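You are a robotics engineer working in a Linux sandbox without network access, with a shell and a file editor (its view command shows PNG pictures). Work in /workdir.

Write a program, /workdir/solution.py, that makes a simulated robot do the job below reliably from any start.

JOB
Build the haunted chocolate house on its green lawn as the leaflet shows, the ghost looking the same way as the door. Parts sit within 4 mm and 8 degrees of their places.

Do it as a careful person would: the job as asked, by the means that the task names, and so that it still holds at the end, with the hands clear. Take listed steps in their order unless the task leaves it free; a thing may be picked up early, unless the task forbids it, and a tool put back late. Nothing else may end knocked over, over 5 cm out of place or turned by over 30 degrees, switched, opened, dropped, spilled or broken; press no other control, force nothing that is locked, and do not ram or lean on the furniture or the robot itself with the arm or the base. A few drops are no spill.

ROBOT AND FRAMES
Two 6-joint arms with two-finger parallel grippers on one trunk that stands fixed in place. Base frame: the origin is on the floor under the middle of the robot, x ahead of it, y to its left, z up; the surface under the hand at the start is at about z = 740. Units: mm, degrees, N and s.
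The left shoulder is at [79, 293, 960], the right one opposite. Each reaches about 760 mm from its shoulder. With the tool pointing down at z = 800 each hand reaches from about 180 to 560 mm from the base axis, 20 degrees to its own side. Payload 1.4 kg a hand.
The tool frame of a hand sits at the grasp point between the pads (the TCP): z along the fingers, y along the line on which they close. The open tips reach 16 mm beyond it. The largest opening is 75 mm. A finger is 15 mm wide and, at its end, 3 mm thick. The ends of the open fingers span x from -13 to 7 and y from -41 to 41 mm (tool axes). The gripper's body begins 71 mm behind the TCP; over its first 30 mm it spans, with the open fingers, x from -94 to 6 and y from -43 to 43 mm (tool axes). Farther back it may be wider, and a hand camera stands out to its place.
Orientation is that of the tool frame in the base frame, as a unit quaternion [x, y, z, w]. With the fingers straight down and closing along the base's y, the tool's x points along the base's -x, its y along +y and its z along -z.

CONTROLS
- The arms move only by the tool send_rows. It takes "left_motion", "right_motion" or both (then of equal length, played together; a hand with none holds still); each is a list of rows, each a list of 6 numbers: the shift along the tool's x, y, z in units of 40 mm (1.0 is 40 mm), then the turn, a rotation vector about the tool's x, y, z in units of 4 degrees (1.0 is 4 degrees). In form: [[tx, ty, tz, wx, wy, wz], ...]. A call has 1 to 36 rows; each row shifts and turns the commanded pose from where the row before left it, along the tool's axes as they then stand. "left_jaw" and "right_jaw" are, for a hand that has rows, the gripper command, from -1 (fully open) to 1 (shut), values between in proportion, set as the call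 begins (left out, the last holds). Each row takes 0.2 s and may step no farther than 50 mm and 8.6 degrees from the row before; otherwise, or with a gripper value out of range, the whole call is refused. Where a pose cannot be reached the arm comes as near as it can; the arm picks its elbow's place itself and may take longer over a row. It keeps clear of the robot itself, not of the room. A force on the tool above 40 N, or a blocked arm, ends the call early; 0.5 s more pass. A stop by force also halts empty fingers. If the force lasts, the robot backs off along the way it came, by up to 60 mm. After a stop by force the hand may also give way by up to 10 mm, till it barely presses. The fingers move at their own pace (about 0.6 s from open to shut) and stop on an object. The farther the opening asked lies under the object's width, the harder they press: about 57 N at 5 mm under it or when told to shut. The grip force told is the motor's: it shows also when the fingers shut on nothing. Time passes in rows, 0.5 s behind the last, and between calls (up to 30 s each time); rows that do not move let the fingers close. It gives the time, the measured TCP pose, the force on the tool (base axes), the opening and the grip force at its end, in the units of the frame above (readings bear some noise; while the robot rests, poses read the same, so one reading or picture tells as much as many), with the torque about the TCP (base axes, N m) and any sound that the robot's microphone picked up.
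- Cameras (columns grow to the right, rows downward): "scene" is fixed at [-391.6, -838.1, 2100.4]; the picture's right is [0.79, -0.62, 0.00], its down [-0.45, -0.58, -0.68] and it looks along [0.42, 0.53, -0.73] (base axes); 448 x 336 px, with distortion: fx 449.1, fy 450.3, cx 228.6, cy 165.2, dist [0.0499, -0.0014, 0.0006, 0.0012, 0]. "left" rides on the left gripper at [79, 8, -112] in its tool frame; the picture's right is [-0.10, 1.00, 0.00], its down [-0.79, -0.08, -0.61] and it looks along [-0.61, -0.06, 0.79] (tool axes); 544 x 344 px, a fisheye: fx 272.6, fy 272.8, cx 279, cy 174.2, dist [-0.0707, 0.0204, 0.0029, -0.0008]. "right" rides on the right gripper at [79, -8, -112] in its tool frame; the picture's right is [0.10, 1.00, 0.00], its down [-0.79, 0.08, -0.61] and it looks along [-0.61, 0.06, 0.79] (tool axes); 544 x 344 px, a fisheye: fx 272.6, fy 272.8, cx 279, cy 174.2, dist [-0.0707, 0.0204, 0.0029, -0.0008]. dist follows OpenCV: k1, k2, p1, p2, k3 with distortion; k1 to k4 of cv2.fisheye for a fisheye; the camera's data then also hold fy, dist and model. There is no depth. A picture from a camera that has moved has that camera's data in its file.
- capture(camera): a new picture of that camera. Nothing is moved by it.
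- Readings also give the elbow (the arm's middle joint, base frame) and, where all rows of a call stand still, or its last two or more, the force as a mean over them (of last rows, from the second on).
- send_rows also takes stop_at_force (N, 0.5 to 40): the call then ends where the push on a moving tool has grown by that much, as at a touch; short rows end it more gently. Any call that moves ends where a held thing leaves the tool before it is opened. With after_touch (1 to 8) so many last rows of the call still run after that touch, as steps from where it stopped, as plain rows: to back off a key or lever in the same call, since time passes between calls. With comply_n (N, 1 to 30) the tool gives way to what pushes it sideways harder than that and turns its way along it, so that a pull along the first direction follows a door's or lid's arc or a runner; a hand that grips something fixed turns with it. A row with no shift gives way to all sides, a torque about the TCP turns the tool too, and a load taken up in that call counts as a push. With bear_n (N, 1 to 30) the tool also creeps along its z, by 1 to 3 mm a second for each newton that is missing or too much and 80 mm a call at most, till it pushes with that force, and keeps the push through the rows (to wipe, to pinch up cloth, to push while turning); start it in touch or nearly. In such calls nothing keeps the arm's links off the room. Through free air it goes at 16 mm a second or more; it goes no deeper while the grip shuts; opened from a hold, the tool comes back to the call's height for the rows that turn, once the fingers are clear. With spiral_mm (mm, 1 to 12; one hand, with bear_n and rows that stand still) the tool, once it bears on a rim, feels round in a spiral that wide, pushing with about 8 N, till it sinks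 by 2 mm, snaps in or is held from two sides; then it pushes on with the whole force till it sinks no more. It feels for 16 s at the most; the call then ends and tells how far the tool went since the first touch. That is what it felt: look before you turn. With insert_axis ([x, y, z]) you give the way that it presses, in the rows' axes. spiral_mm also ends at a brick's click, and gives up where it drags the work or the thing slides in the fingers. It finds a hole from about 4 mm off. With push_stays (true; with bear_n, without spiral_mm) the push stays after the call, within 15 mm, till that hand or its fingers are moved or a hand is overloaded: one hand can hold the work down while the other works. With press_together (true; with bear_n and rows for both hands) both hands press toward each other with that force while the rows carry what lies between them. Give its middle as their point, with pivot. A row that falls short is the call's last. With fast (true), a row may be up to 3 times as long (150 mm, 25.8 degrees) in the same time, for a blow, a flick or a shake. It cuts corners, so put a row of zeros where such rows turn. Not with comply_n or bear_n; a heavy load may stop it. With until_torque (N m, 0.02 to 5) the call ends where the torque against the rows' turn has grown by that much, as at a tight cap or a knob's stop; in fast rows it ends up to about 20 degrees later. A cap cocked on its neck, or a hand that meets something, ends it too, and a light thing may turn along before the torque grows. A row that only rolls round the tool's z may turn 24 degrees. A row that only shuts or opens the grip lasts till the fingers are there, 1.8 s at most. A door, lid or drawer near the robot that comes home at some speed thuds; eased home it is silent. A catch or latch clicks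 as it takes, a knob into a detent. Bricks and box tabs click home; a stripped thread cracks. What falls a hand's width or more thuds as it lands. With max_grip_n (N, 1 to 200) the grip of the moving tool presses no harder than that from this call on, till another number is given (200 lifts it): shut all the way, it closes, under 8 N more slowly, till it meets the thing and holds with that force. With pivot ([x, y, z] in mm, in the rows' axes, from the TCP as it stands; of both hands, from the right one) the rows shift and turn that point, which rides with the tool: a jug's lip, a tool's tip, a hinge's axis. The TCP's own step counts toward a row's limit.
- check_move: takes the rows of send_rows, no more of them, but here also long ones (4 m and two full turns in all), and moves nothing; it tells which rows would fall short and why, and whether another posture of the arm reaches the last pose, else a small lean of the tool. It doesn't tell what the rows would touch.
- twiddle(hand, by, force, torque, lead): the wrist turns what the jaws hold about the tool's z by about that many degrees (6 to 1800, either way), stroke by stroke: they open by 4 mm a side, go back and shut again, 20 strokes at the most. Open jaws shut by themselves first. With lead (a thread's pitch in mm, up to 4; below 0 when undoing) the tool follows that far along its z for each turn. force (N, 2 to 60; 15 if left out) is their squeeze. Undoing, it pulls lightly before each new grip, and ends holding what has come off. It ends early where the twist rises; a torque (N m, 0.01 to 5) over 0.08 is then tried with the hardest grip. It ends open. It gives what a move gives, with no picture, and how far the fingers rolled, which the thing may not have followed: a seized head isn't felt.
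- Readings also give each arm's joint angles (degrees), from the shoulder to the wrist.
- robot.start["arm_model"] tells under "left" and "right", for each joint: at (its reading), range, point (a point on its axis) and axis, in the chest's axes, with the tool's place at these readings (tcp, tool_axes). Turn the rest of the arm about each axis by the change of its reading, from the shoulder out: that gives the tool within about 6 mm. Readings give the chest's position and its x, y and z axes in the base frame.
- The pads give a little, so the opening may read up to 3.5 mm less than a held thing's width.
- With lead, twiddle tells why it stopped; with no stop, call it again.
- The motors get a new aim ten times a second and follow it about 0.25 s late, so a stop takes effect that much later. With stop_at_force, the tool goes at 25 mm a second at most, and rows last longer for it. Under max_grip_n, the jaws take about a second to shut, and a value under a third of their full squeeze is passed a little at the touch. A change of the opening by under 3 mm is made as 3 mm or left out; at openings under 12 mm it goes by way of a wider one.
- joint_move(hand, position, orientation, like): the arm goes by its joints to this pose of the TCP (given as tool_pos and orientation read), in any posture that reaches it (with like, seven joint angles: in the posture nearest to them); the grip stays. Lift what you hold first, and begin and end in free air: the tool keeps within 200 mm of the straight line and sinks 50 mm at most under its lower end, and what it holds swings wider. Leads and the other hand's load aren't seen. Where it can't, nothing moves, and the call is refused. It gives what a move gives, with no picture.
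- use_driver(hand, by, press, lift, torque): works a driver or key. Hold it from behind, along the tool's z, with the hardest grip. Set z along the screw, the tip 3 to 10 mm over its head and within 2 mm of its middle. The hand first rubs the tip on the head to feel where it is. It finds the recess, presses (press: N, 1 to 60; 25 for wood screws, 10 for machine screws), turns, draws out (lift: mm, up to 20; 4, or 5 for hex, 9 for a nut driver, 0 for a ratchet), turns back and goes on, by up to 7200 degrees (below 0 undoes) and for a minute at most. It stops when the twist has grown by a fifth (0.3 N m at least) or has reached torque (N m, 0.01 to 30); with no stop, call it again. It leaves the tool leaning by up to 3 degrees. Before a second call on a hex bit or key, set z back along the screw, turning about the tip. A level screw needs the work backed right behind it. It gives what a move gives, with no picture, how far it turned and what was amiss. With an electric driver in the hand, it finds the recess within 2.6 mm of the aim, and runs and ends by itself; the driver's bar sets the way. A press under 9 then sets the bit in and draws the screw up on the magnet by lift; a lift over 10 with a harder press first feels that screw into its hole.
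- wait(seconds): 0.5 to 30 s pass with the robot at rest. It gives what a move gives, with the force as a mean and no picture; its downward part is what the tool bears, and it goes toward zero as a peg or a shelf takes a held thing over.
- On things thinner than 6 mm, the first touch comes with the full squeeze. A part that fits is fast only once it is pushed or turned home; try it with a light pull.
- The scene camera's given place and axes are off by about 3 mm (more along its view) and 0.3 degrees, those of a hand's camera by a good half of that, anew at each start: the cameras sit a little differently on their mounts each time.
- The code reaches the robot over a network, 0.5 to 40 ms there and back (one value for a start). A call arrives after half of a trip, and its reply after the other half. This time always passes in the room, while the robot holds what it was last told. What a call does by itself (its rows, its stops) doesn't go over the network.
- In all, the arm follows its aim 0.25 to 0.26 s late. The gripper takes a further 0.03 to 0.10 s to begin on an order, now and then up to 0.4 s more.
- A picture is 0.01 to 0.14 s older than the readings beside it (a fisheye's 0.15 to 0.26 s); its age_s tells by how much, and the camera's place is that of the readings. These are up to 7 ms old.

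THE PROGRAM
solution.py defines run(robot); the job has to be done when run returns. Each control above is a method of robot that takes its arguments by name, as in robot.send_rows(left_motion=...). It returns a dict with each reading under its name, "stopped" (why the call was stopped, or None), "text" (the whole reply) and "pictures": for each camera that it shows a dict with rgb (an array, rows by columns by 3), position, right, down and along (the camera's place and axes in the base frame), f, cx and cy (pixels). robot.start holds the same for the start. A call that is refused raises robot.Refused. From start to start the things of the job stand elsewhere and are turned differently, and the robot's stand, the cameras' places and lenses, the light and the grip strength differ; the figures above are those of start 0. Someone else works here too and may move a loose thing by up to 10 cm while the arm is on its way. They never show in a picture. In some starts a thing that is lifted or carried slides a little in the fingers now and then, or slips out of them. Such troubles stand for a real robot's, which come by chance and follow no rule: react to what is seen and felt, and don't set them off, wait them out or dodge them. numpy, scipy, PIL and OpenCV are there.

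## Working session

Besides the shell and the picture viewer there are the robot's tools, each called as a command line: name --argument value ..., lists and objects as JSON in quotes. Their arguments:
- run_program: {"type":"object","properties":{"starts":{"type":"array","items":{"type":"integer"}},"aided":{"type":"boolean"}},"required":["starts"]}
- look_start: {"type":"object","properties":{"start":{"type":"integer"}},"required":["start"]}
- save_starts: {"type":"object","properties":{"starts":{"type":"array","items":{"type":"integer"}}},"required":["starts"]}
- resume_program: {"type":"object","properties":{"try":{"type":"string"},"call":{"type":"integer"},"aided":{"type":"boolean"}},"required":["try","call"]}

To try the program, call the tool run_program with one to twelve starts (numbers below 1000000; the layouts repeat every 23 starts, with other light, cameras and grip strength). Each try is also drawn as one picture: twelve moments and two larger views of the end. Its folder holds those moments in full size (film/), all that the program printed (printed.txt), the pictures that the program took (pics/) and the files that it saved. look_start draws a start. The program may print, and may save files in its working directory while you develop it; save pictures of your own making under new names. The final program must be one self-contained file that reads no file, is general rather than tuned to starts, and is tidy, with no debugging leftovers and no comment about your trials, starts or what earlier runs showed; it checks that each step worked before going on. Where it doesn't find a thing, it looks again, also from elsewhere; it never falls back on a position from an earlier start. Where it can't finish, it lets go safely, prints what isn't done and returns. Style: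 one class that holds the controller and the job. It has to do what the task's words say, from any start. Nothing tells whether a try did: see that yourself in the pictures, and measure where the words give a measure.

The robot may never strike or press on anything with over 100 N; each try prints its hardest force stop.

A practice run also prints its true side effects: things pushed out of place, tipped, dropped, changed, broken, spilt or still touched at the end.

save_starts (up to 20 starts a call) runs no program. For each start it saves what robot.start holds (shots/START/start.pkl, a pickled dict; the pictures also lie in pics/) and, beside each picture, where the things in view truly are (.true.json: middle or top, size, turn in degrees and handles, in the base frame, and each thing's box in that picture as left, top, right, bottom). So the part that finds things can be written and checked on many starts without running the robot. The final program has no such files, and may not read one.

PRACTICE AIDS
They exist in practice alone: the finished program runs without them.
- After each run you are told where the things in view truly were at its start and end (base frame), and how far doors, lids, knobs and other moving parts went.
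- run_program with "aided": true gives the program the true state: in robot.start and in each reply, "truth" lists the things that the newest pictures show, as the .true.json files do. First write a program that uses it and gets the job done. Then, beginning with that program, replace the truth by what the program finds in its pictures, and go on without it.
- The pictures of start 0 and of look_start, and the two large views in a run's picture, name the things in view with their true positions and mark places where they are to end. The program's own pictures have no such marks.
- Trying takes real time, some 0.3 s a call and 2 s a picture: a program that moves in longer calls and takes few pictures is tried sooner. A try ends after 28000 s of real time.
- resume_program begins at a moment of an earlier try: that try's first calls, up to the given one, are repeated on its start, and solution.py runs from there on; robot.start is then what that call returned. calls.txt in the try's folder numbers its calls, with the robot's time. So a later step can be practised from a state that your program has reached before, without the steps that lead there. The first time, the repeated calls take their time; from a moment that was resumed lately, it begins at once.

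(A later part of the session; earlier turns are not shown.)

```bash
cd /workdir; sed -n 95,103p src/p2.py; sed -n 368,505p src/p2.py; sed -n 576,716p src/p2.py
```

```text
FACE = np.array([(-5.5, -13, 42.4), (5.5, -13, 42.4), (0, -14.7, 32.4)])
FACINGS = np.arange(-180, 180, 1.0)
DRIFT = np.array([1.5, 1.5, 1.5, 0.24, 0.24, 0.24])
JOLT = np.array([4, 4, 4, 1, 1, 1])
CREEP = np.array([0, 0.2, 0, 0, 0, 0])
# Errors that all of a thing's outline shares: in its pose, in the width of its edges (pixels) and in its size.
OUTLINE_ERROR = np.array([0.12, 0.12, 0.12, 0.1, 0.1, 0.1, 0.3, 0.008])


    @staticmethod
    def framed(view, pixels):
        inside = ((pixels > 5) & (pixels < np.array(view.rgb.shape[1::-1]) - 6)).all(-1)
        return inside & (length(pixels - (view.lens['cx'], view.lens['cy'])) < 268)

    def outline(self, view, things, spacing=4.0):
        """The points where the picture should show a border between two colours on these things."""
        camera, parts = self.place(view.arm.camera), []
        for thing in things:
            pose, density = between(camera, self.place(thing)), 1 + 0.6 * self.in_hand(thing)
            points, pixels, normals, piece, crease = contour(thing.shape, pose, view.lens, spacing / density)
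            wall = ((pixels - to_pixels(view.lens, apply(pose, points - [0, 0, 10]))) * normals).sum(1)
            unsure = (thing.kind == 'tower') & at_tower_windows(points)
            inner = np.where(unsure, COLOUR['wood'], thing.shape.colours[piece])
            parts.append((np.full(len(points), thing.number), points, pixels, normals, crease, wall, inner,
                          length(apply(pose, points))))
        owner, points, pixels, normals, crease, wall, inner, depth = map(np.concatenate, zip(*parts))
        framed = self.framed(view, pixels) & (inner != COLOUR['wood'])
        framed &= (owner != self.lawn.number) | (points[:, 2] > 1)  # the side of the lawn's plate mirrors the table
        framed &= (inner != COLOUR['hole']) | (wall < 0.3) | (wall > 2.5)  # a sliver of a hole's wall blurs its rim
        line = self.select(Record(owner=owner, crease=crease, points=points, pixels=pixels, normals=normals,
                                  inner=inner, depth=depth), framed)
        probes = line.pixels + np.array([-2.0, 0.7, 2.5])[:, None, None] * line.normals
        rays = to_rays(view.lens, probes.reshape(-1, 2))
        depth, colour, owner = (values.reshape(3, -1) for values in self.cast(view, rays))
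        line.outer = np.where(colour[2] == COLOUR['wood'], -1, colour[2])
        own = (owner[0] == line.owner) & (colour[0] == line.inner)
        free = ((colour[1:] != line.inner) & ((depth[1:] > line.depth - 3) | (owner[1:] == line.owner))).all(0)
        free = np.where(line.crease, (owner[2] == line.owner) & (np.abs(depth[1] - line.depth) < 3), free)
        alike = (line.inner == COLOUR['grey']) & (line.outer == COLOUR['hole'])
        return self.select(line, own & free & ~alike & (colour[1] == colour[2]) & (colour[2] != COLOUR['black']))

    @staticmethod
    def select(line, chosen):
        return Record(**{name: values[chosen] for name, values in vars(line).items()})

    def members(self, view, line):
        """For each thing on an outline: the thing, its points' places in the outline, its pose and its error rates."""
        for number in np.unique(line.owner):
            thing = self.things[number]
            yield (thing, line.owner == number, *self.relative(view.arm.camera, thing))

    def align(self, view, line):
        """Searches the likely errors, the most telling first, for those that lay an outline on its colours.

        Returns them with the match (up to 1).
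        """
        line = self.select(line, np.unique(np.linspace(0, len(line.owner) - 1, 120).astype(int)))
        rates = np.zeros((len(line.owner), 2, len(self.covariance)))
        for _, own, pose, errors in self.members(view, line):
            rates[own] = pixel_rates(view.lens, pose, line.points[own]) @ errors
        across = (rates * line.normals[..., None]).sum(1)
        sizes, shapes = np.linalg.eigh(across @ self.covariance @ across.T)
        sizes, shapes = np.sqrt(np.maximum(sizes[:-7:-1], 1e-9)), shapes[:, :-7:-1]
        modes = self.covariance @ across.T @ shapes / sizes
        moves, sizes = rates @ modes, sizes / np.sqrt(len(shapes))
        hollow = line.inner == COLOUR['hole']
        colour = np.where(hollow, line.outer, line.inner)
        normals = np.where(hollow[:, None], -line.normals, line.normals)
        height, width = view.rgb.shape[:2]

        def match(amounts, apart):
            pixels = line.pixels + np.einsum('pak,nk->npa', moves, amounts)
            total = 0
            for offset in (-apart, -apart / 2, apart / 2, apart):
                column, row = np.moveaxis(np.rint(pixels + offset * normals).astype(int), -1, 0)
                total = total - np.sign(offset) * view.odds[colour, row.clip(0, height - 1), column.clip(0, width - 1)]
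            return total.mean(1) / 2 - 0.006 * (amounts ** 2).sum(1)

        amounts = np.zeros(len(sizes))
        rough = float(np.clip(1.5 * sizes[2], 3, 10))
        for pair, apart, span in (([0, 1], rough, 3.3), ([2, 3], rough, 3.0), ([0, 1], 4, 1.0), ([4, 5], 3, 3.0),
                                  ([2, 3], 3, 1.0), ([0, 1], 3, 0.3)):
            counts = np.minimum(span * sizes[pair] / (apart / 3), 22).astype(int)
            trials = np.tile(amounts, ((2 * counts + 1).prod(), 1))
            trials[:, pair] += list(itertools.product(*(np.linspace(-span, span, 2 * n + 1) * (n > 0) for n in counts)))
            amounts = trials[match(trials, apart).argmax()]
        return modes @ amounts, match(amounts[None], 3)[0]

    def fit(self, view, things, by_colour=True):
        """Updates everything with the edges of these things. Returns the share of their outline that was met."""
        for thing in things:
            thing.support, thing.shown = 0.0, 0
        line = self.outline(view, things)
        if len(line.owner) < 10:
            return 0.0
        size = len(self.covariance)
        errors = self.align(view, line)[0] if by_colour else np.zeros(size)
        self.correct(errors)
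        for reach in (6, 3, 2):
            line = self.outline(view, things)
            if len(line.owner) < 10:
                return 0.0
            misses, quality = find_edges(view, line.pixels, line.normals, line.inner, line.outer, reach)
            members = []
            for thing, own, pose, rates in self.members(view, line):
                across = (pixel_rates(view.lens, pose, line.points[own]) * line.normals[own, :, None]).sum(1)
                nearer = across[:, :3] @ (np.linalg.inv(pose)[:3, 3] - thing.shape.middle) * (thing.kind not in TRAYS)
                members.append((thing, own, across, rates, np.c_[across, np.ones(len(across)), nearer] * OUTLINE_ERROR))
            left, change = misses.copy(), np.zeros(size)
            for tolerance in (reach / 2, reach / 3, reach / 5):
                weights = np.where(quality > 0.08, quality, 0) / (1 + (left / tolerance) ** 2) ** 2 / 0.35 ** 2
                information, pull, shared = np.zeros((size, size)), np.zeros(size), np.zeros((len(left), len(left)))
                for _, own, across, rates, biases in members:
                    common = biases.T * weights[own]
                    share = biases @ np.linalg.solve(np.eye(len(common)) + common @ biases, common)
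                    weighted, shared[np.ix_(own, own)] = across.T * weights[own] @ (np.eye(len(share)) - share), share
                    information += rates.T @ weighted @ across @ rates
                    pull += rates.T @ weighted @ misses[own]
                after = np.linalg.solve(np.eye(size) + self.covariance @ information, self.covariance)
                change = after @ (pull + information @ errors) - errors
                for _, own, across, rates, _ in members:
                    left[own] = misses[own] - across @ rates @ change
                left -= (shared @ left).clip(-0.7, 0.7)
            self.correct(change)
            errors = errors + change
        self.covariance = (after + after.T) / 2
        met = (quality > 0.12) & (np.abs(left) < 1.0)
        for thing, own, *_ in members:
            thing.support, thing.shown = met[own].mean(), own.sum()
        view.fits = getattr(view, 'fits', []) + [(line, misses, quality, left)]
        return met.mean()

    def try_fit(self, view, thing, enough):
        """Fits a thing and all that it carries; keeps the result only if enough of the outline is met."""
        memory = self.remember()
        support = self.fit(view, self.family(thing))
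        if support < enough:
            self.restore(memory)
        return support

    def calibrate(self, view):
        """Finds how the camera sits on its hand from the open fingertips in its picture."""
        without_tips = Record(**dict(vars(view), screens=[(dark(gripper_bodies(OPEN, 2.0)[:-2]), view.screens[0][1])]))
        self.reset(self.tips, view.arm.tool, np.eye(4), spread(0.7, 0.2, 0.7, 0.3, 0.3, 0.3))
        self.try_fit(without_tips, self.tips, 0.5)
        self.reset(self.tips, None, None, 0.0)

    def suppose(self, thing, stand, stride):
        """Stands a thing on the table in the mind, about a stride from where it may be."""
        self.reset(thing, None, stand, spread(stride, stride, 0.3, 0.1, 0.1, 0 if thing.kind in ROUND else 7))

    def facing(self, thing, views):
        """The views that should show a thing, the best first."""
        sizes = []
        for view in views:
            self.follow(view.arm, view.joints)
            sizes.append(len(self.outline(view, self.family(thing)).owner))
        return [views[k] for k in np.argsort(sizes)[::-1] if sizes[k] >= 12]

    def confirm(self, thing, views):
        """Fits a thing in each of these views. Returns the share of its outline that was met."""
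        met = shown = 0
        for view in views:
            self.follow(view.arm, view.joints)
            support = self.try_fit(view, thing, 0.55)
            count = sum(member.shown for member in self.family(thing))
            met, shown = met + support * count, shown + count
        return met / (shown + 8)

    def settle_on(self, thing, memory):
        """Ends a search with what it has found. Returns whether the thing is known."""
        self.restore(memory)
        self.take_readings(self.reply)
        thing.face, thing.missed = np.zeros(len(FACINGS)), False
        return thing.pose is not None

    def seek(self, thing, views):
        """Finds a thing that stands on the table in these views. It stays unknown unless its outline is met well."""
        thing.parent = None
        stands, stride = self.stands_shown(thing, views)
        blank = self.remember()
        best = 0.6 if thing.kind in TRAYS else 0.5, blank
        for poses in stands:
            self.suppose(thing, poses[0], stride)
            ranked, matches = self.facing(thing, views), []
            for pose in poses if ranked else ():
                self.follow(ranked[0].arm, ranked[0].joints)
                self.suppose(thing, pose, stride)
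                line = self.outline(ranked[0], self.family(thing), spacing=7.0)
                if len(line.owner) >= 6:
                    errors, match = self.align(ranked[0], line)
                    matches.append((match, thing.pose @ as_pose(errors[thing.span] * [1, 1, 0, 0, 0, 1])))
            for _, pose in sorted(matches, key=lambda entry: -entry[0])[:3]:
                self.suppose(thing, pose, stride)
                best = max(best, (self.confirm(thing, ranked[:5]), self.remember()), key=lambda entry: entry[0])
                self.restore(blank)
            self.restore(blank)
            if best[0] > 0.7:
                break
        return self.settle_on(thing, best[1])

    @staticmethod
    def colour_match(thing, clues, poses):
        """How much of what is not yet explained in some views a part would explain at these poses; about 1 at best."""
        (points, normals, colours), scores = surface(thing.kind), 0
        for clue in clues:
            local = clue.camera @ poses.astype(np.float32)
            seen = apply(local, points)
            depth = length(seen)
            area = -np.einsum('npk,npk->np', normals @ local[:, :3, :3].swapaxes(1, 2), seen) / depth ** 3
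            column, row = np.moveaxis((to_pixels(clue.lens, seen) / 3).astype(int), -1, 0)
            row, column = row.clip(0, len(clue.depth) - 1), column.clip(0, len(clue.depth[0]) - 1)
            odds = clue.odds[colours, row, column]
            gains = odds * (clue.colour[row, column] != colours) - 0.4 * (1 - odds)
            scores += (gains * area.clip(0) * clue.framed[row, column] * (depth < clue.depth[row, column] + 4)).mean(1)
        return scores * 4e5 / len(clues)

    def lies_shown(self, thing, clues):
        """Poses of any kind at which a part's colours show best, with their scores; by random search."""
        middle, radius, random = thing.shape.middle, thing.shape.radius, np.random.default_rng(thing.attempts)

        def rated(middles, attitudes):
            """The poses, none of them sunk into the table, and their scores. Nothing stands on its tip."""
            poses = np.tile(np.eye(4), (len(middles), 1, 1))
            poses[:, :3, :3], poses[:, :3, 3] = attitudes, middles - attitudes @ middle
            height = apply(poses, thing.shape.corners)[..., 2].min(1) - TABLE
            poses[:, 2, 3] -= height.clip(max=0)
            steady = (poses[:, 2, 2] > -0.9) | (thing.kind not in POINTED)
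            return poses, self.colour_match(thing, clues, poses) * (1 - height.clip(0) / 400) * steady

        area = (self.edge, WORK_AREA[0][1]), WORK_AREA[1]
        grid = table_grid(area, 8)[:, None] + np.outer([8, 25, 50, 90], [0, 0, 1])
        glow, found = 0, []
        for clue in clues:
            news = sum(clue.odds[colour] * (clue.colour != colour) for colour in set(surface(thing.kind)[2]))
            news = cv2.blur(news * clue.framed, (int(radius / 5),) * 2)
            glow += np.sqrt(sample(news, to_pixels(clue.lens, apply(clue.camera, grid)) / 3).clip(0))
        for _ in range(3):
            spot = grid.reshape(-1, 3)[glow.argmax()]
            glow[length((grid - spot)[..., :2]) < 1.5 * radius] = 0
            rests = turn(Z, random.uniform(0, 360, 2000)) @ turn(X, random.choice([0, 90, 90, -90], 2000))
            attitudes = np.vstack([rests, MEETINGS[:2000]])[:, :3, :3]
            poses, scores = rated(spot + random.normal(size=(len(attitudes), 3)) * (3 + radius / 6), attitudes)
            found += zip(scores, poses)
        seeds = np.array([pose for _, pose in distinct(thing, found, 0.6 * radius, 30)])
        for stride in np.geomspace(0.2, 0.015, 20):
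            steps = random.normal(size=(len(seeds), 50, 6)) * stride * (np.arange(50) > 0)[:, None]
            turns = Rotation.from_rotvec(1.3 * steps[..., 3:].reshape(-1, 3)).as_matrix()
            poses, scores = rated((apply(seeds, middle[None]) + 0.7 * radius * steps[..., :3]).reshape(-1, 3),
                                  turns @ seeds[:, :3, :3].repeat(50, 0))
            chosen = scores.reshape(-1, 50).argmax(1) + 50 * np.arange(len(seeds))
            seeds = poses[chosen]
        return distinct(thing, zip(scores[chosen], seeds), 0.4 * radius, 8)

    def seek_fallen(self, thing, views):
        """Finds a part in these views, however it lies. It stays unknown unless two views show its outline well."""
        clues, about = {id(view): self.clues(view) for view in views}, adjoint(shift(*thing.shape.middle))
        guesses, blank = self.lies_shown(thing, clues.values()), self.remember()
        best, doubt = (0.0, blank), about @ spread(3, 3, 3, 8, 8, 8 * (thing.kind not in ROUND)) @ about.T
        for _, pose in guesses:
            self.reset(thing, None, pose, doubt)
            ranked, supports, merit = self.facing(thing, views), [], 1.0
            for view in ranked if len(ranked) >= 2 and self.confirm(thing, ranked) > 0.4 else ():
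                supports.append(self.confirm(thing, [view]))
                clues[id(view)].camera = np.linalg.inv(self.place(view.arm.camera)).astype(np.float32)
                merit += self.colour_match(thing, [clues[id(view)]], thing.pose[None])[0] / max(guesses[0][0], 0.1)
                merit += (supports[-1] - 0.4) * thing.shown / thing.shape.radius
            if sum(support > 0.5 for support in supports) >= 2:
                self.loosen(thing, doubt / 9)
                best = max(best, (merit, self.remember()), key=lambda entry: entry[0])
            self.restore(blank)
        return self.settle_on(thing, best[1])

    def find_edge(self, views):
        """Finds where the table begins: before that the pictures show something else, or nothing."""
        xs = np.arange(WORK_AREA[0][0], 400, 3.0)
        grid = np.stack(np.meshgrid(xs, np.arange(-400, 501, 10.0), TABLE), -1)[:, :, 0]
        votes = np.full(grid.shape[:2], -0.02)
        for view in views:
            self.follow(view.arm, view.joints)
            rays = unit(apply(np.linalg.inv(self.place(view.arm.camera)), grid))
            pixels = to_pixels(view.lens, rays)
            bare = self.framed(view, pixels) & (self.cast(view, rays.reshape(-1, 3))[1] < 0).reshape(votes.shape)
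            votes += bare * (sample(view.odds[COLOUR['table']], pixels) - 0.3)
        self.take_readings(self.reply)
        feet = [apply(thing.pose, thing.shape.corners)[:, 0].min() for thing in self.things
                if thing.parent is None and thing.pose is not None]
        self.edge = min(xs[np.cumsum(votes.sum(0)).argmin()] + 3, *feet)
```

```bash
cd /workdir; grep -n "^def distances" -A16 src/p1.py; for r in runs/037_start* runs/031_start*; do echo -n "$r: "; grep "look [lr]" $r/log.txt | grep -o '![a-z]*:' | sort | uniq -c | tr '\n' ' '; echo; done; grep -n "missed" src/dev.py
```

```text
462:def distances(obstacles, points):
463-    """How far points lie from the nearest obstacle (a model with its pose), up to FAR."""
464-    columns = np.ascontiguousarray(points.reshape(-1, 3).T, np.float32)
465-    nearest = np.full(columns.shape[1], FAR, np.float32)
466-    low, high = columns.min(1), columns.max(1)
467-    for shape, pose in obstacles:
468-        middle = apply(pose, shape.middle)[0]
469-        if length(middle - middle.clip(low, high)) < shape.radius + FAR:
470-            local = pose[:3, :3].T.astype(np.float32) @ (columns - middle[:, None].astype(np.float32))
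471-            near = np.flatnonzero((np.abs(local) < shape.half[:, None] + FAR).all(0))
472-            local = local[:, near]
473-            for planes in shape.walls:
474-                nearest[near] = np.minimum(nearest[near], (planes[:, :3] @ local + planes[:, 3:]).max(0))
475-    return nearest.reshape(points.shape[:-1])
476-
477-
478-def grown(obstacles, margin):
runs/037_start84:       2 !ghos: 
runs/037_start85:       4 !pump:       6 !spir: 
runs/037_start86:       1 !ghos:       1 !lawn:       3 !pump:       6 !roof: 
runs/037_start87:       2 !spir:      11 !tomb: 
runs/037_start89:       8 !pump:       4 !spir: 
runs/037_start90:      15 !ghos:       8 !pump: 
runs/037_start91:      81 !moon:       1 !spir:       3 !towe: 
runs/037_start92:       4 !pump: 
runs/037_start93:       1 !ghos:       7 !pump:       3 !tomb: 
runs/037_start94:       2 !pump:       1 !side: 
runs/037_start95:       1 !ghos:       4 !pump:       2 !spir: 
runs/037_start96:       4 !ghos:       1 !lawn:       6 !pump: 
runs/031_start72:       3 !pump:       4 !spir:       6 !towe: 
runs/031_start73:       4 !ghos: 
runs/031_start74:       6 !spir:      51 !tomb: 
runs/031_start75:       3 !ghos: 
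runs/031_start76:       1 !ghos: 
runs/031_start77:       6 !pump:       2 !roof:       1 !side: 
runs/031_start78:       1 !door:       4 !pump: 
runs/031_start79: 
runs/031_start80:       1 !ghos:       7 !pump:       6 !spir: 
runs/031_start81:       3 !ghos: 
runs/031_start82: 
runs/031_start83: 
86:        s.say('  look', arm.hand[0], ' '.join('%s%s:%.0f/%d' % ('!' * bool(th.missed), th.kind[:4], 100 * th.support, th.shown) for th in s.things if th.shown and th.kind not in ('leaflet', 'fingertips')), '%.1fs' % (time.time() - t))
117:        s.say('FIND', thing.kind, thing.missed, thing.misses, thing.dropped)
179:        if len(path) > 1: s.say('DRAGGED', done, as_step(tray.pose), tray.missed)
193:        s.say('  inspected', ' '.join('%s%s:%.0f/%d' % ('!' * bool(th.missed), th.kind[:4], 100 * th.support, th.shown) for th in parts))
```

```bash
cd /workdir; grep "look [lr]\|inspected" runs/037_start91/log.txt | grep -o '^\[[0-9]*\|inspected\|!*moon:[0-9/]*' | tr '\n' ' ' | sed 's/\[/\n[/g' | grep moon | tr '\n' ' ' | cut -c1-2600; echo; echo; grep -h "inspected" runs/037_start*/log.txt | grep -v "037_start87" | grep -o '!*[a-z]*:[0-9]*/[0-9]*' | awk -F'[:/]' '$2<55 || $3<20' | sort | tr '\n' ' '
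```

```text
[43 moon:84/37  [46 moon:87/67  [49 moon:91/69  [52 moon:86/64  [58 moon:94/31  [62 moon:94/31  [66 moon:97/31  [70 moon:97/31  [74 moon:94/31  [80 moon:97/31  [84 moon:77/97  [87 moon:81/105  [90 moon:74/102  [97 moon:91/11  [101 moon:100/11  [105 moon:91/11  [109 moon:90/10  [113 moon:90/10  [117 moon:90/10  [121 moon:90/10  [125 moon:100/7  [131 moon:100/10  [135 moon:70/76  [138 moon:96/47  [141 moon:87/76  [147 moon:83/131  [148 moon:97/75  [151 moon:90/92  [152 moon:100/76  [155 moon:93/95  [156 moon:88/81  [159 moon:90/111  [160 moon:88/81  [163 moon:87/97  [164 moon:100/81  [168 moon:86/101  [169 moon:100/81  [172 moon:95/102  [173 moon:96/81  [176 moon:93/117  [177 moon:100/80  [180 moon:90/90  [181 moon:99/76  [185 moon:87/87  [186 moon:100/75  [189 moon:89/98  [190 moon:100/75  [193 moon:93/99  [194 moon:100/81  [197 moon:92/105  [198 moon:100/81  [201 moon:86/92  [202 moon:99/81  [205 moon:95/74  [206 moon:100/81  [211 moon:96/57  [215 moon:88/72  [219 moon:96/56  [219 inspected moon:96/56  [234 moon:93/46  [235 moon:94/78  [238 moon:86/43  [239 moon:94/93  [242 moon:83/42  [243 moon:93/88  [246 moon:85/41  [247 moon:90/92  [250 moon:77/43  [251 moon:88/99  [256 moon:77/43  [260 moon:83/53  [264 moon:84/50  [264 inspected moon:84/50  [280 moon:79/14  [281 !moon:29/35  [284 !moon:83/6  [285 !moon:75/4  [288 !moon:100/5  [289 !moon:100/6  [292 !moon:80/5  [293 !moon:100/4  [296 !moon:80/5  [297 !moon:100/6  [302 !moon:75/4  [306 !moon:91/23  [309 !moon:100/19  [312 !moon:100/8  [318 !moon:75/4  [319 !moon:89/28  [322 !moon:100/1  [323 !moon:74/53  [326 !moon:75/4  [327 !moon:73/52  [330 !moon:75/4  [331 !moon:71/52  [335 !moon:75/4  [336 !moon:76/50  [339 !moon:75/4  [340 !moon:100/32  [343 !moon:75/4  [344 !moon:100/32  [347 !moon:75/4  [348 !moon:97/34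  [351 !moon:75/4  [352 !moon:77/52  [355 !moon:100/4  [356 !moon:74/53  [361 !moon:50/4  [365 !moon:100/24  [381 !moon:100/22  [385 !moon:100/22  [389 !moon:96/23  [393 !moon:100/23  [397 !moon:100/24  [403 !moon:96/23  [419 !moon:71/24  [423 !moon:71/24  [427 !moon:75/24  [431 !moon:79/24  [436 !moon:79/24  [440 !moon:76/25  [444 !moon:76/25  [448 !moon:83/24  [453 !moon:80/25  [457 !moon:76/25  [461 !moon:76/25  [465 !moon:79/24  [469 !moon:80/25  [475 !moon:84/25  [479 !moon:78/27  [483 !moon:20/5  [498 !moon:80/20  [502 !moon:80/20  [506 !moon:75/20  [510 !moon:82/22  [514 !moon:86/22  [520 !moon:86/22  [524 !moon:96/25  [528 !moon:25/4  [540 !moon:100/9  [546 !moon:100/18  [550 !moon:100/18  [554 !moon:100/18  [558 !moon:100/19  [562 !moon:100/19  [566 !moon:100/20  [570 !moon:100/20  [576


!side:0/0 door:0/0 door:100/8 door:40/5 door:72/18 door:88/8 door:89/9 ghos:0/0 ghos:100/10 ghos:100/15 ghos:100/19 ghos:100/8 ghos:100/8 ghos:71/7 moon:0/0 moon:0/0 moon:0/0 moon:0/0 moon:0/0 moon:0/0 moon:0/0 moon:0/0 moon:0/6 moon:100/4 moon:67/6 pump:100/4 pump:69/13 pump:84/19 side:0/0 side:0/0 side:0/0 side:0/0 side:0/0 side:0/0 side:0/0 side:0/0 side:0/0 side:0/0 side:0/0 side:0/0 side:0/0 side:0/0 side:0/0 side:0/0 side:0/0 side:0/1 spir:70/10 spir:89/19 tomb:0/0 tomb:0/0 tomb:0/0 tomb:0/0 tomb:0/0 tomb:100/15 tomb:100/16 tomb:100/19 tomb:100/8 tomb:13/15 tomb:19/16 tomb:19/16 tomb:19/16 tomb:19/16 tomb:20/15 tomb:20/15 tomb:20/15 tomb:25/16 tomb:25/16 tomb:25/16 tomb:25/16 tomb:25/16 tomb:25/16 tomb:25/16 tomb:25/16 tomb:25/16 tomb:25/16 tomb:25/16 tomb:25/16 tomb:25/16 tomb:25/16 tomb:25/16 tomb:48/31 tomb:62/8 tomb:89/18 tomb:89/18 tomb:90/10 tomb:92/13 towe:100/8 towe:33/6 towe:44/16 towe:50/20 towe:58/12 towe:62/8 towe:67/15 towe:71/7 towe:74/19 
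```

```bash
cd /workdir; cp -r src old/src_c19; cat > a.py <<'E'
from ed import F
F('p1').sub("    low, high = columns.min(1), columns.max(1)\n","    low, high = columns.min(1, initial=np.inf), columns.max(1, initial=-np.inf)\n")
F('p3').sub("""            if part.shown >= 25 and part.support < 0.35:
                self.track(view, part)
""","""            if part.shown >= 25 and part.support < 0.35:
                self.track(view, part)
            elif part.shown >= 20 and part.support >= 0.6:
                part.missed = False
""")
F('p3').sub("""        before, family, support, enough = self.remember(), self.family(thing), None, 0.0
""","""        before, family, support, enough, seen = self.remember(), self.family(thing), None, 0.0, ()
""")
F('p3').sub("""            if share >= enough:
""","""            if share >= enough and not (sunk and share * thing.shown < np.prod(seen[0])):
""")
F('p4').cut("""        absences = {part.number: 0 for part in parts}
""","""    def find_face(""","""        absences = {part.number: 0 for part in parts}
        for heading in (None, 'inward', 55, -55, 0):
            if not view:
                spot = np.mean([apply(self.place(part), part.shape.middle)[0] for part in parts], 0)
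                x, y = self.goals(self.roof)[0, :2, 3] - spot[:2]
                view = self.look_at(spot, 300, np.degrees(np.arctan2(y, x)) if heading == 'inward' else heading, 20)
            for part in parts if view and not self.lawn.missed else ():
                self.track(view, part)
                absences[part.number] += part.shown >= 12 and part.support < 0.4
                if part.shown >= 20 and part.support >= 0.55:
                    absences[part.number] = -9
                    parts = [other for other in parts if other is not part or not self.seated(part)]
            if not parts:
                return
            view = None
        for part in parts:
            part.missed = False
            if absences[part.number] >= 2:
                self.find(part)

""")
F('p4').sub("""            self.suppose(part, on_table(part.pose), 1.5)
        return True
""","""            self.suppose(part, on_table(part.pose), 1.5)
        elif self.upright(part) and self.known(part.base) and length((self.goals(part)[0] - part.pose)[:3, 3]) < 5:
            self.hand_over(part, part.base)
        return True
""")
F('p4').sub("for seat in self.seats(part) if part.parent is part.base else ():","for seat in self.seats(part) if part.parent is part.base and not part.missed else ():")
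E
cat ed.py; python3 a.py; sed -n '/def inspect/,/def find_face/p' src/p4.py; cat res.sh; sed -n '/def hand_over/,/def follow/p' src/p2.py
```

```text
class F:
    def __init__(s,name): s.f=f'/workdir/src/{name}.py' if '.' not in name else name;s.p=open(s.f).read()
    def sub(s,a,b):
        assert s.p.count(a)==1,(a,s.p.count(a));s.p=s.p.replace(a,b);open(s.f,'w').write(s.p);return s
    def cut(s,a,b,new):
        i=s.p.index(a);j=s.p.index(b,i);s.p=s.p[:i]+new+s.p[j:];open(s.f,'w').write(s.p);return s
    def inspect(self, parts, view=None):
        """Measures how parts stand on the lawn, from other sides too till each has shown well and in its place.

        A part that no picture shows where it should is looked for on the table.
        """
        absences = {part.number: 0 for part in parts}
        for heading in (None, 'inward', 55, -55, 0):
            if not view:
                spot = np.mean([apply(self.place(part), part.shape.middle)[0] for part in parts], 0)
                x, y = self.goals(self.roof)[0, :2, 3] - spot[:2]
                view = self.look_at(spot, 300, np.degrees(np.arctan2(y, x)) if heading == 'inward' else heading, 20)
            for part in parts if view and not self.lawn.missed else ():
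                self.track(view, part)
                absences[part.number] += part.shown >= 12 and part.support < 0.4
                if part.shown >= 20 and part.support >= 0.55:
                    absences[part.number] = -9
                    parts = [other for other in parts if other is not part or not self.seated(part)]
            if not parts:
                return
            view = None
        for part in parts:
            part.missed = False
            if absences[part.number] >= 2:
                self.find(part)

    def find_face(self, ghost):
#!/bin/bash
# ./res.sh RUN CKNAME [python statement run after resuming]
cd /workdir; ls runs/$1/$2* | head -3
f=$(ls /workdir/runs/$1/$2* | head -1)
printf 'def main(b):\n    b.resume("%s")\n    %s\n    b.build()\n' "$f" "${3:-pass}" > /tmp/xres.py
./build.sh dev /tmp/xres.py && python3 -c "import ast;ast.parse(open('solution.py').read())"
    def hand_over(self, thing, parent):
        """Makes a thing move with another frame from now on."""
        thing.pose, rates = self.relative(parent, thing)
        thing.parent = parent
        change = np.eye(len(self.covariance))
        change[thing.span] = rates
        self.covariance = change @ self.covariance @ change.T

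    def follow(self, arm, joints):
```

```bash
cd /workdir; ./res.sh 037_start87 ck467_advance; python3 zo.py 110 037_start87:448
```

```text
runs/037_start87/ck467_advance.pkl
448 [-3.5 -0.9  9.6 -0.2 11.6  0.2] [-3.5 -1.5  9.6 -0.3 11.7  0.3] 0.5476190476190477 42
```

resume_program --try "037_start87" --call 467 --aided true

```text
start 87: the program ran to its end; ended at 1806 s after 671 calls; force stops 0; side effects: none; picture: runs/038_start87/film.png
truly, at the start (base frame, mm): chocolate lawn middle [418.0, 149.0, 748.0], turned 173.0 degrees; moon gable middle [569.0, 435.0, 807.0], turned -63.0 degrees; door gable middle [526.0, 413.0, 807.0], turned -63.0 degrees; purple roof middle [557.0, -290.0, 786.0], turned 166.0 degrees; side wall middle [483.0, 391.0, 780.0], turned -63.0 degrees; side wall middle [441.0, 369.0, 780.0], turned -63.0 degrees; round tower middle [406.0, -285.0, 799.0], turned -116.0 degrees; purple spire middle [570.0, -135.0, 772.0], turned 142.0 degrees; tombstone middle [385.0, 372.0, 770.0], turned -63.0 degrees; tombstone middle [411.0, 323.0, 770.0], turned -63.0 degrees; chocolate ghost middle [294.0, -27.0, 769.0], turned 69.0 degrees; chocolate pumpkin middle [296.0, -102.0, 763.0], turned 30.0 degrees; slotted block middle [483.0, 391.0, 749.0], turned -63.0 degrees
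truly, at the end (base frame, mm): chocolate lawn middle [418.0, 149.0, 748.0], turned 173.0 degrees; moon gable middle [435.0, 83.0, 805.0], turned -7.0 degrees; door gable middle [445.0, 164.0, 805.0], turned 173.0 degrees; purple roof middle [440.0, 126.0, 852.0], turned 173.0 degrees; side wall middle [390.0, 130.0, 778.0], turned -97.0 degrees; round tower middle [335.0, 126.0, 805.0], turned -64.0 degrees; purple spire middle [335.0, 127.0, 887.0], turned -179.0 degrees; tombstone middle [590.0, -185.0, 755.0], turned -150.0 degrees; chocolate ghost middle [294.0, -27.0, 769.0], turned 69.0 degrees; chocolate pumpkin middle [396.0, 208.0, 769.0], turned 83.0 degrees; slotted block middle [483.0, 391.0, 749.0], turned -63.0 degrees
real 2184 s, cpu 289 s, sim 1806 s, left 2
```

```bash
cd /workdir; grep -v "play \|in hand\|look [lr]" runs/038_start87/log.txt | cut -c1-200 | head -90; tail -3 runs/038_start87/printed.txt
```

```text
[467 605.2] TAKE tombstone left lean 16 [ 0.  0. 36.] w 30 gap 54.0    cost 8.4
[480 628.7]   watch from 351 side 0.15 up 0.39 14.5s
[483 629.7] INSERT tombstone
[540 691.5]   inspected tomb:86/21
[540 691.5] PLACED tombstone [ 0.1  0.2  0.9  1.4 -0.2 -0. ] True
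[540 691.5]    truth tombstone [-46.3 -50.   38. ] -179.0 [756.0, 800.0]
[540 691.5]    truth tombstone [-95.4 -60.1  28. ] -180.0 [746.0, 790.0]
[555 715.8] FIND tombstone False 0 None
[564 730.8]   colours tombstone 0.15 [338.4 203.1 749. ]
[573 747.6]   colours tombstone 2.21 [250.2 285.8 839.4]
[573 747.6] seek fallen tombstone 2.21 1.78 1.73 1.70 1.68 1.66 1.65 1.57 | 0.29 0.47 0.54 0.28 0.43 0.19 0.59 0.49 0.13 0.62 0.46 0.51 0.37 0.39 0.47 0.25 0.56 0.46 0.20 0.47 False 2.9s [([470.0, 193
[577 758.6]   colours tombstone 0.15 [328.8 205.1 748.9]
[580 764.2]   colours tombstone 0.00 [ 630.5 -219.3  764.3]
[583 770.1]   colours tombstone 0.04 [770.6 147.3 869. ]
[586 775.8]   colours tombstone 0.04 [328.8 124.7 782.1]
[590 787.1]   colours tombstone 0.08 [763.6  33.4 776.8]
[593 793.3]   colours tombstone 0.06 [ 822.9 -375.8  754.3]
[596 799.6]   colours tombstone 0.05 [726.1 220.4 776.9]
[599 805.2]   colours tombstone 0.05 [473.7 193.3 777.2]
[603 815.1]   colours tombstone 0.00 [562.3 490.6 829.3]
[606 820.7]   colours tombstone 0.05 [785.4  18.2 760.4]
[609 826.9]   colours tombstone -0.01 [ 538.3 -447.9  829.8]
[612 832.7]   colours tombstone 0.06 [743.7 366.6 882.9]
[616 844.0]   colours tombstone 0.04 [732.6 376.7 848. ]
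[619 850.3]   colours tombstone 0.00 [783.7 120.3 785.2]
[622 856.9]   colours tombstone 0.04 [689.2 343.2 765.9]
[625 862.7]   colours tombstone 0.14 [325.1 214.7 748. ]
[625 862.7]   inspected tomb:52/65
[625 862.7] PLACED tombstone [-0.3 -0.5  2.3  2.2  0.4 -0.6] True
[625 862.7]    truth tombstone [-46.3 -50.   38. ] -179.0 [756.0, 800.0]
[625 862.7]    truth tombstone [-95.4 -60.1  28. ] -180.0 [746.0, 790.0]
[625 862.7] TAKE pumpkin left lean 8 [ 0.  0. 31.] w 39.5 gap 63.5    cost 7.6
[638 892.9]   watch from 350 side 0.66 up 0.50 13.5s
[641 893.9] INSERT pumpkin
[662 927.5]   inspected pump:68/31
[662 927.5] PLACED pumpkin [-0.4 -0.1  0.3  0.5 -0.4  0.4] True
[662 927.5]    truth chocolate pumpkin [ 29.  -55.9  29. ] -90.0 [746.0, 792.0]
[677 949.3] FIND tombstone False 0 None
[686 964.1]   colours tombstone 0.13 [342.5 203.7 749.1]
[695 982.1]   colours tombstone 3.11 [245.9 287.4 841.7]
[695 982.1] seek fallen tombstone 3.11 2.90 2.45 2.25 2.20 2.14 2.07 2.06 | 0.00 0.15 0.09 0.05 0.00 False 2.4s [([470.0, 193.0, 778.0], 0), ([520.0, 197.0, 768.0], 0)]
[699 992.5]   colours tombstone 0.14 [342.6 204.1 748.7]
[702 998.0]   colours tombstone 0.00 [ 611.6 -227.1  768.9]
[705 1004.0]   colours tombstone 0.06 [311.2  87.6 805. ]
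[708 1009.6]   colours tombstone 0.05 [328.9 123.  778.9]
[712 1021.0]   colours tombstone 0.03 [815.5  14.  827.9]
[715 1027.1]   colours tombstone 0.07 [ 817.5 -373.2  758.2]
[718 1033.5]   colours tombstone 0.04 [724.9 220.5 772.9]
[721 1039.3]   colours tombstone 0.05 [474.8 190.  768.2]
[725 1049.3]   colours tombstone 0.00 [553.6 486.7 845.2]
[728 1055.1]   colours tombstone 0.05 [777.1  16.2 760.4]
[731 1061.3]   colours tombstone 0.00 [ 523.3 -455.4  838.5]
[734 1066.9]   colours tombstone 0.00 [754.1  87.4 744. ]
[738 1078.3]   colours tombstone 0.01 [ 633.9 -375.7  835.1]
[741 1084.6]   colours tombstone 0.00 [802.1 119.4 757. ]
[744 1091.6]   colours tombstone 0.05 [636.3 333.3 842.9]
[747 1097.4]   colours tombstone 0.14 [330.2 220.5 748.3]
[747 1097.4]   inspected tomb:0/0
[747 1097.4] TAKE tombstone left lean 24 [ 0.  0. 36.] w 30 gap 36.0    cost 9.4
Trouble: the fingers missed the tombstone
[774 1141.0]   inspected side:0/0
[774 1141.0] PLACED side wall [ 0.4  0.5 -0.6  0.1 -0.5  0.1] True
[774 1141.0]    truth side wall [25.5 22.3 38. ] 90.0 [746.0, 810.0]
[774 1141.0]    truth side wall [-75.2  22.   38. ] 90.0 [746.0, 810.0]
[789 1164.4] FIND tombstone False 1 None
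[798 1179.2]   colours tombstone 0.12 [326.6 214.9 748.9]
[802 1189.9]   colours tombstone 0.12 [346.1 219.3 749.1]
[805 1195.0]   colours tombstone 0.00 [ 626.8 -216.   762. ]
[808 1200.5]   colours tombstone 0.04 [309.7  77.3 814.1]
[811 1205.7]   colours tombstone 0.04 [326.8 123.4 778.8]
[815 1216.6]   colours tombstone 0.03 [807.1   0.6 832.1]
[818 1222.3]   colours tombstone 0.07 [ 808.6 -371.   760.6]
[821 1228.0]   colours tombstone 0.04 [699.7 215.  790.5]
[824 1233.0]   colours tombstone 0.19 [458.8 180.1 777.3]
[824 1233.0]   colours tombstone 0.19 [459.8 178.5 776. ]
[824 1233.0] seek fallen tombstone 0.19 0.19 0.19 0.19 0.18 0.18 0.18 0.18 | 0.35 0.63 0.52 0.62 0.57 0.43 0.47 0.40 (array([457.6, 185.6, 777.8]), 'tilt 167') 1.8s [([460.0, 179.0, 778.0], 19), ([520
[824 1233.0]   inspected tomb:0/0
[824 1233.0] RESCUE tombstone 42.044864321611385 0.5s
[824 1233.0] TAKE tombstone left lean -140 [ 0.  -2.  21.6] w 30 gap 36.0 pinch   cost 42.0
Trouble: the tombstone is not where it was
[827 1241.5] FIND tombstone True 1 None
[836 1259.2]   colours tombstone 0.27 [329.4 206.9 749.6]
[845 1274.8]   colours tombstone 1.17 [349.2 284.7 846.3]
[845 1274.8] seek fallen tombstone 1.17 1.16 1.12 1.09 1.08 0.92 0.79 0.72 | 0.24 0.10 0.16 0.26 False 1.7s [([460.0, 179.0, 778.0], 19), ([520.0, 197.0, 768.0], 0)]
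[849 1284.4]   colours tombstone 0.16 [342.6 207.7 748.8]
[852 1289.4]   colours tombstone 0.00 [ 336.  -143.6  744. ]
[855 1294.8]   colours tombstone 0.00 [392.8 -83.4 834.2]
[858 1299.9]   colours tombstone 0.04 [321.2 125.3 765.5]
[862 1310.7]   colours tombstone 0.03 [814.3   2.1 827.3]
[865 1316.2]   colours tombstone 0.07 [ 809.7 -372.2  759.3]
real 2184 s, cpu 289 s, sim 1806 s, left 2
```

```bash
cd /workdir; sed -n '/def follow/,/def table_shade/p' src/p2.py; awk -F'[][ ]+' '$2>=540 && $2<=573' runs/038_start87/log.txt | grep "look [lr]" | cut -c1-170;  awk -F'[][ ]+' '$2>=662 && $2<=690' runs/038_start87/log.txt | grep "look [lr]" | cut -c1-170; ls runs/038_start87 | grep -c look; ls runs/038_start87/pics | wc -l
```

```text
    def follow(self, arm, joints):
        """Takes new joint readings. The part of the arm's error that holds for one posture fades as the arm moves.

        Even a short move takes up the play of the joints that bear no weight.
        """
        moved, arm.joints = length(joints - arm.joints), joints
        swing, *_, tool = arm_frames(arm.hand, joints)
        aside, play = np.r_[swing[:3, 1] @ tool[:3, :3], 0, 0, 0], 0.3 * (1 - np.exp(-moved))
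        kept = np.exp(-moved / 60) * (np.eye(6) - play * (np.outer(aside, aside) + np.diag([0, 0, 0, 1, 1, 1])))
        arm.tool.pose = as_pose(kept @ as_step(arm.tool.pose))
        self.renew(arm.tool, kept, spread(*DRIFT) - kept @ spread(*DRIFT) @ kept)

    def take_readings(self, reply):
        self.reply = reply
        for arm in self.arms.values():
            arm.gap = reply[arm.hand + '_finger_gap']
            self.follow(arm, arm_joints(arm.hand, self.read_tool(arm.hand)))

    def body(self, arm, joints):
        """An arm in a posture, as models with their poses."""
        frames = arm.base.pose @ np.array(arm_frames(arm.hand, joints + arm.offsets))
        frames[-1] = self.tool_at(arm, joints)
        return [(shape, frames[k]) for k, shape in LINKS.items()] + [(gripper(round(arm.gap)), frames[-1])]

    # ------------------------------------------------------------ seeing

    def make_view(self, arm, picture):
        """A picture with the odds of each colour, and the parts of the robot that may hide something in it."""
        other, camera = self.arms[OTHER[arm.hand]], self.place(arm.camera)
        screens = [(gripper(round(arm.gap)), self.place(arm.tool)), (ROBOT_TRUNK, np.eye(4)),
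                   *self.body(other, other.joints)]
        rgb = picture['rgb'].astype(np.float32)
        view = Record(arm=arm, joints=arm.joints, lens=picture, rgb=rgb,
                      screens=[(shape, between(camera, pose)) for shape, pose in screens])
        shade = shades(cv2.GaussianBlur(rgb, (0, 0), 0.8))
        view.table = self.table_shade(view, shade)
        shade -= view.table
        odds = np.stack([likeness(shade, colour) ** 7 / COLOUR_VOLUME[colour] for colour in COLOUR.values()])
        view.odds = odds / (odds.sum(0) + 2.0)
        return view

    def table_shade(self, view, shade):
[540 691.5]   look l lawn:65/111 !tomb:0/18 tomb:86/21 side:44/18 door:69/61 moon:80/5 roof:80/98 towe:70/30 spir:93/55 ghos:86/21 3.7s
[543 694.5]   look l lawn:75/143 !tomb:6/17 tomb:88/17 side:44/18 door:67/52 moon:100/4 roof:85/78 towe:73/22 spir:98/53 ghos:76/29 pump:85/13 3.8s
[546 698.9]   look l lawn:88/232 !tomb:11/18 tomb:96/26 door:55/64 roof:95/88 towe:70/10 3.7s
[549 705.6]   look l lawn:98/193 tomb:33/3 roof:84/134 towe:0/1 spir:83/23 2.9s
[552 711.2]   look l lawn:89/239 !tomb:0/18 tomb:100/21 door:75/52 roof:92/85 towe:58/26 spir:97/35 3.4s
[555 715.8]   look l lawn:99/99 !tomb:45/20 tomb:100/6 side:90/31 door:50/4 roof:75/81 towe:83/12 spir:96/53 2.9s
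[558 718.4]   look l lawn:94/111 tomb:45/20 tomb:100/9 side:60/35 door:25/4 roof:75/80 towe:36/11 spir:96/50 ghos:47/15 3.2s
[561 723.8]   look l lawn:97/224 tomb:0/11 tomb:90/21 roof:81/113 towe:23/13 spir:96/47 3.0s
[564 730.8]   look l lawn:69/249 tomb:0/17 tomb:100/23 door:70/56 roof:79/82 towe:56/16 spir:96/24 3.2s
[567 737.1]   look l lawn:96/268 tomb:0/17 tomb:96/25 side:62/8 door:44/63 moon:90/10 roof:78/40 towe:67/30 ghos:100/15 3.6s
[570 740.5]   look l lawn:95/230 tomb:0/17 tomb:100/20 side:72/18 door:47/32 moon:90/10 roof:74/35 towe:70/27 ghos:56/16 3.2s
[573 747.6]   look l lawn:80/258 tomb:0/17 tomb:67/18 side:0/4 door:0/6 roof:64/66 towe:25/8 spir:75/16 3.4s
[662 927.5]   look l lawn:84/146 tomb:9/11 tomb:88/8 side:27/11 door:66/38 moon:60/5 roof:86/104 towe:72/18 spir:100/4 ghos:85/13 pump:62/32 3.3s
[665 930.9]   look l lawn:72/188 tomb:11/18 tomb:91/22 side:56/9 door:75/53 roof:89/88 towe:83/23 spir:98/46 ghos:86/14 pump:63/38 3.1s
[668 934.9]   look l lawn:97/232 tomb:0/18 tomb:100/26 door:55/60 roof:90/90 towe:89/9 pump:55/31 3.3s
[671 940.2]   look l lawn:99/87 tomb:26/19 tomb:92/13 side:80/30 door:100/4 roof:74/80 towe:92/12 spir:100/52 pump:74/42 3.1s
[674 944.8]   look l lawn:90/231 tomb:16/19 tomb:95/21 door:79/47 roof:88/88 towe:54/26 spir:97/38 pump:69/35 3.2s
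[677 949.3]   look l lawn:99/83 tomb:20/20 tomb:85/13 side:81/32 door:100/4 roof:77/81 towe:100/12 spir:100/55 pump:78/41 3.0s
[680 952.2]   look l lawn:95/96 tomb:15/20 tomb:93/14 side:69/35 door:100/4 roof:76/80 towe:45/11 spir:94/51 ghos:57/14 pump:74/39 3.1s
[683 957.5]   look l lawn:99/220 tomb:11/9 tomb:86/21 roof:77/114 towe:17/12 spir:93/46 pump:50/14 3.7s
[686 964.1]   look l lawn:70/246 tomb:0/17 tomb:96/23 door:71/58 roof:80/85 towe:57/14 spir:92/26 pump:59/34 4.2s
[689 970.9]   look l lawn:94/208 tomb:0/17 tomb:95/20 side:75/20 door:38/34 moon:80/10 roof:73/41 towe:87/30 ghos:86/14 pump:39/28 5.1s
219
440
```

```bash
cd /workdir; python3 - <<'E'
import cv2,numpy as np
ims=[cv2.imread(f'runs/038_start87/ov{n}.jpg') for n in (546,552,555,558,561,564)]
print(ims[0].shape)
ims=[cv2.resize(i,(816,516)) for i in ims]
cv2.imwrite('/tmp/m.png',np.vstack([np.hstack(ims[k:k+2]) for k in (0,2,4)]))
E
```

```text
(688, 1088, 3)
```

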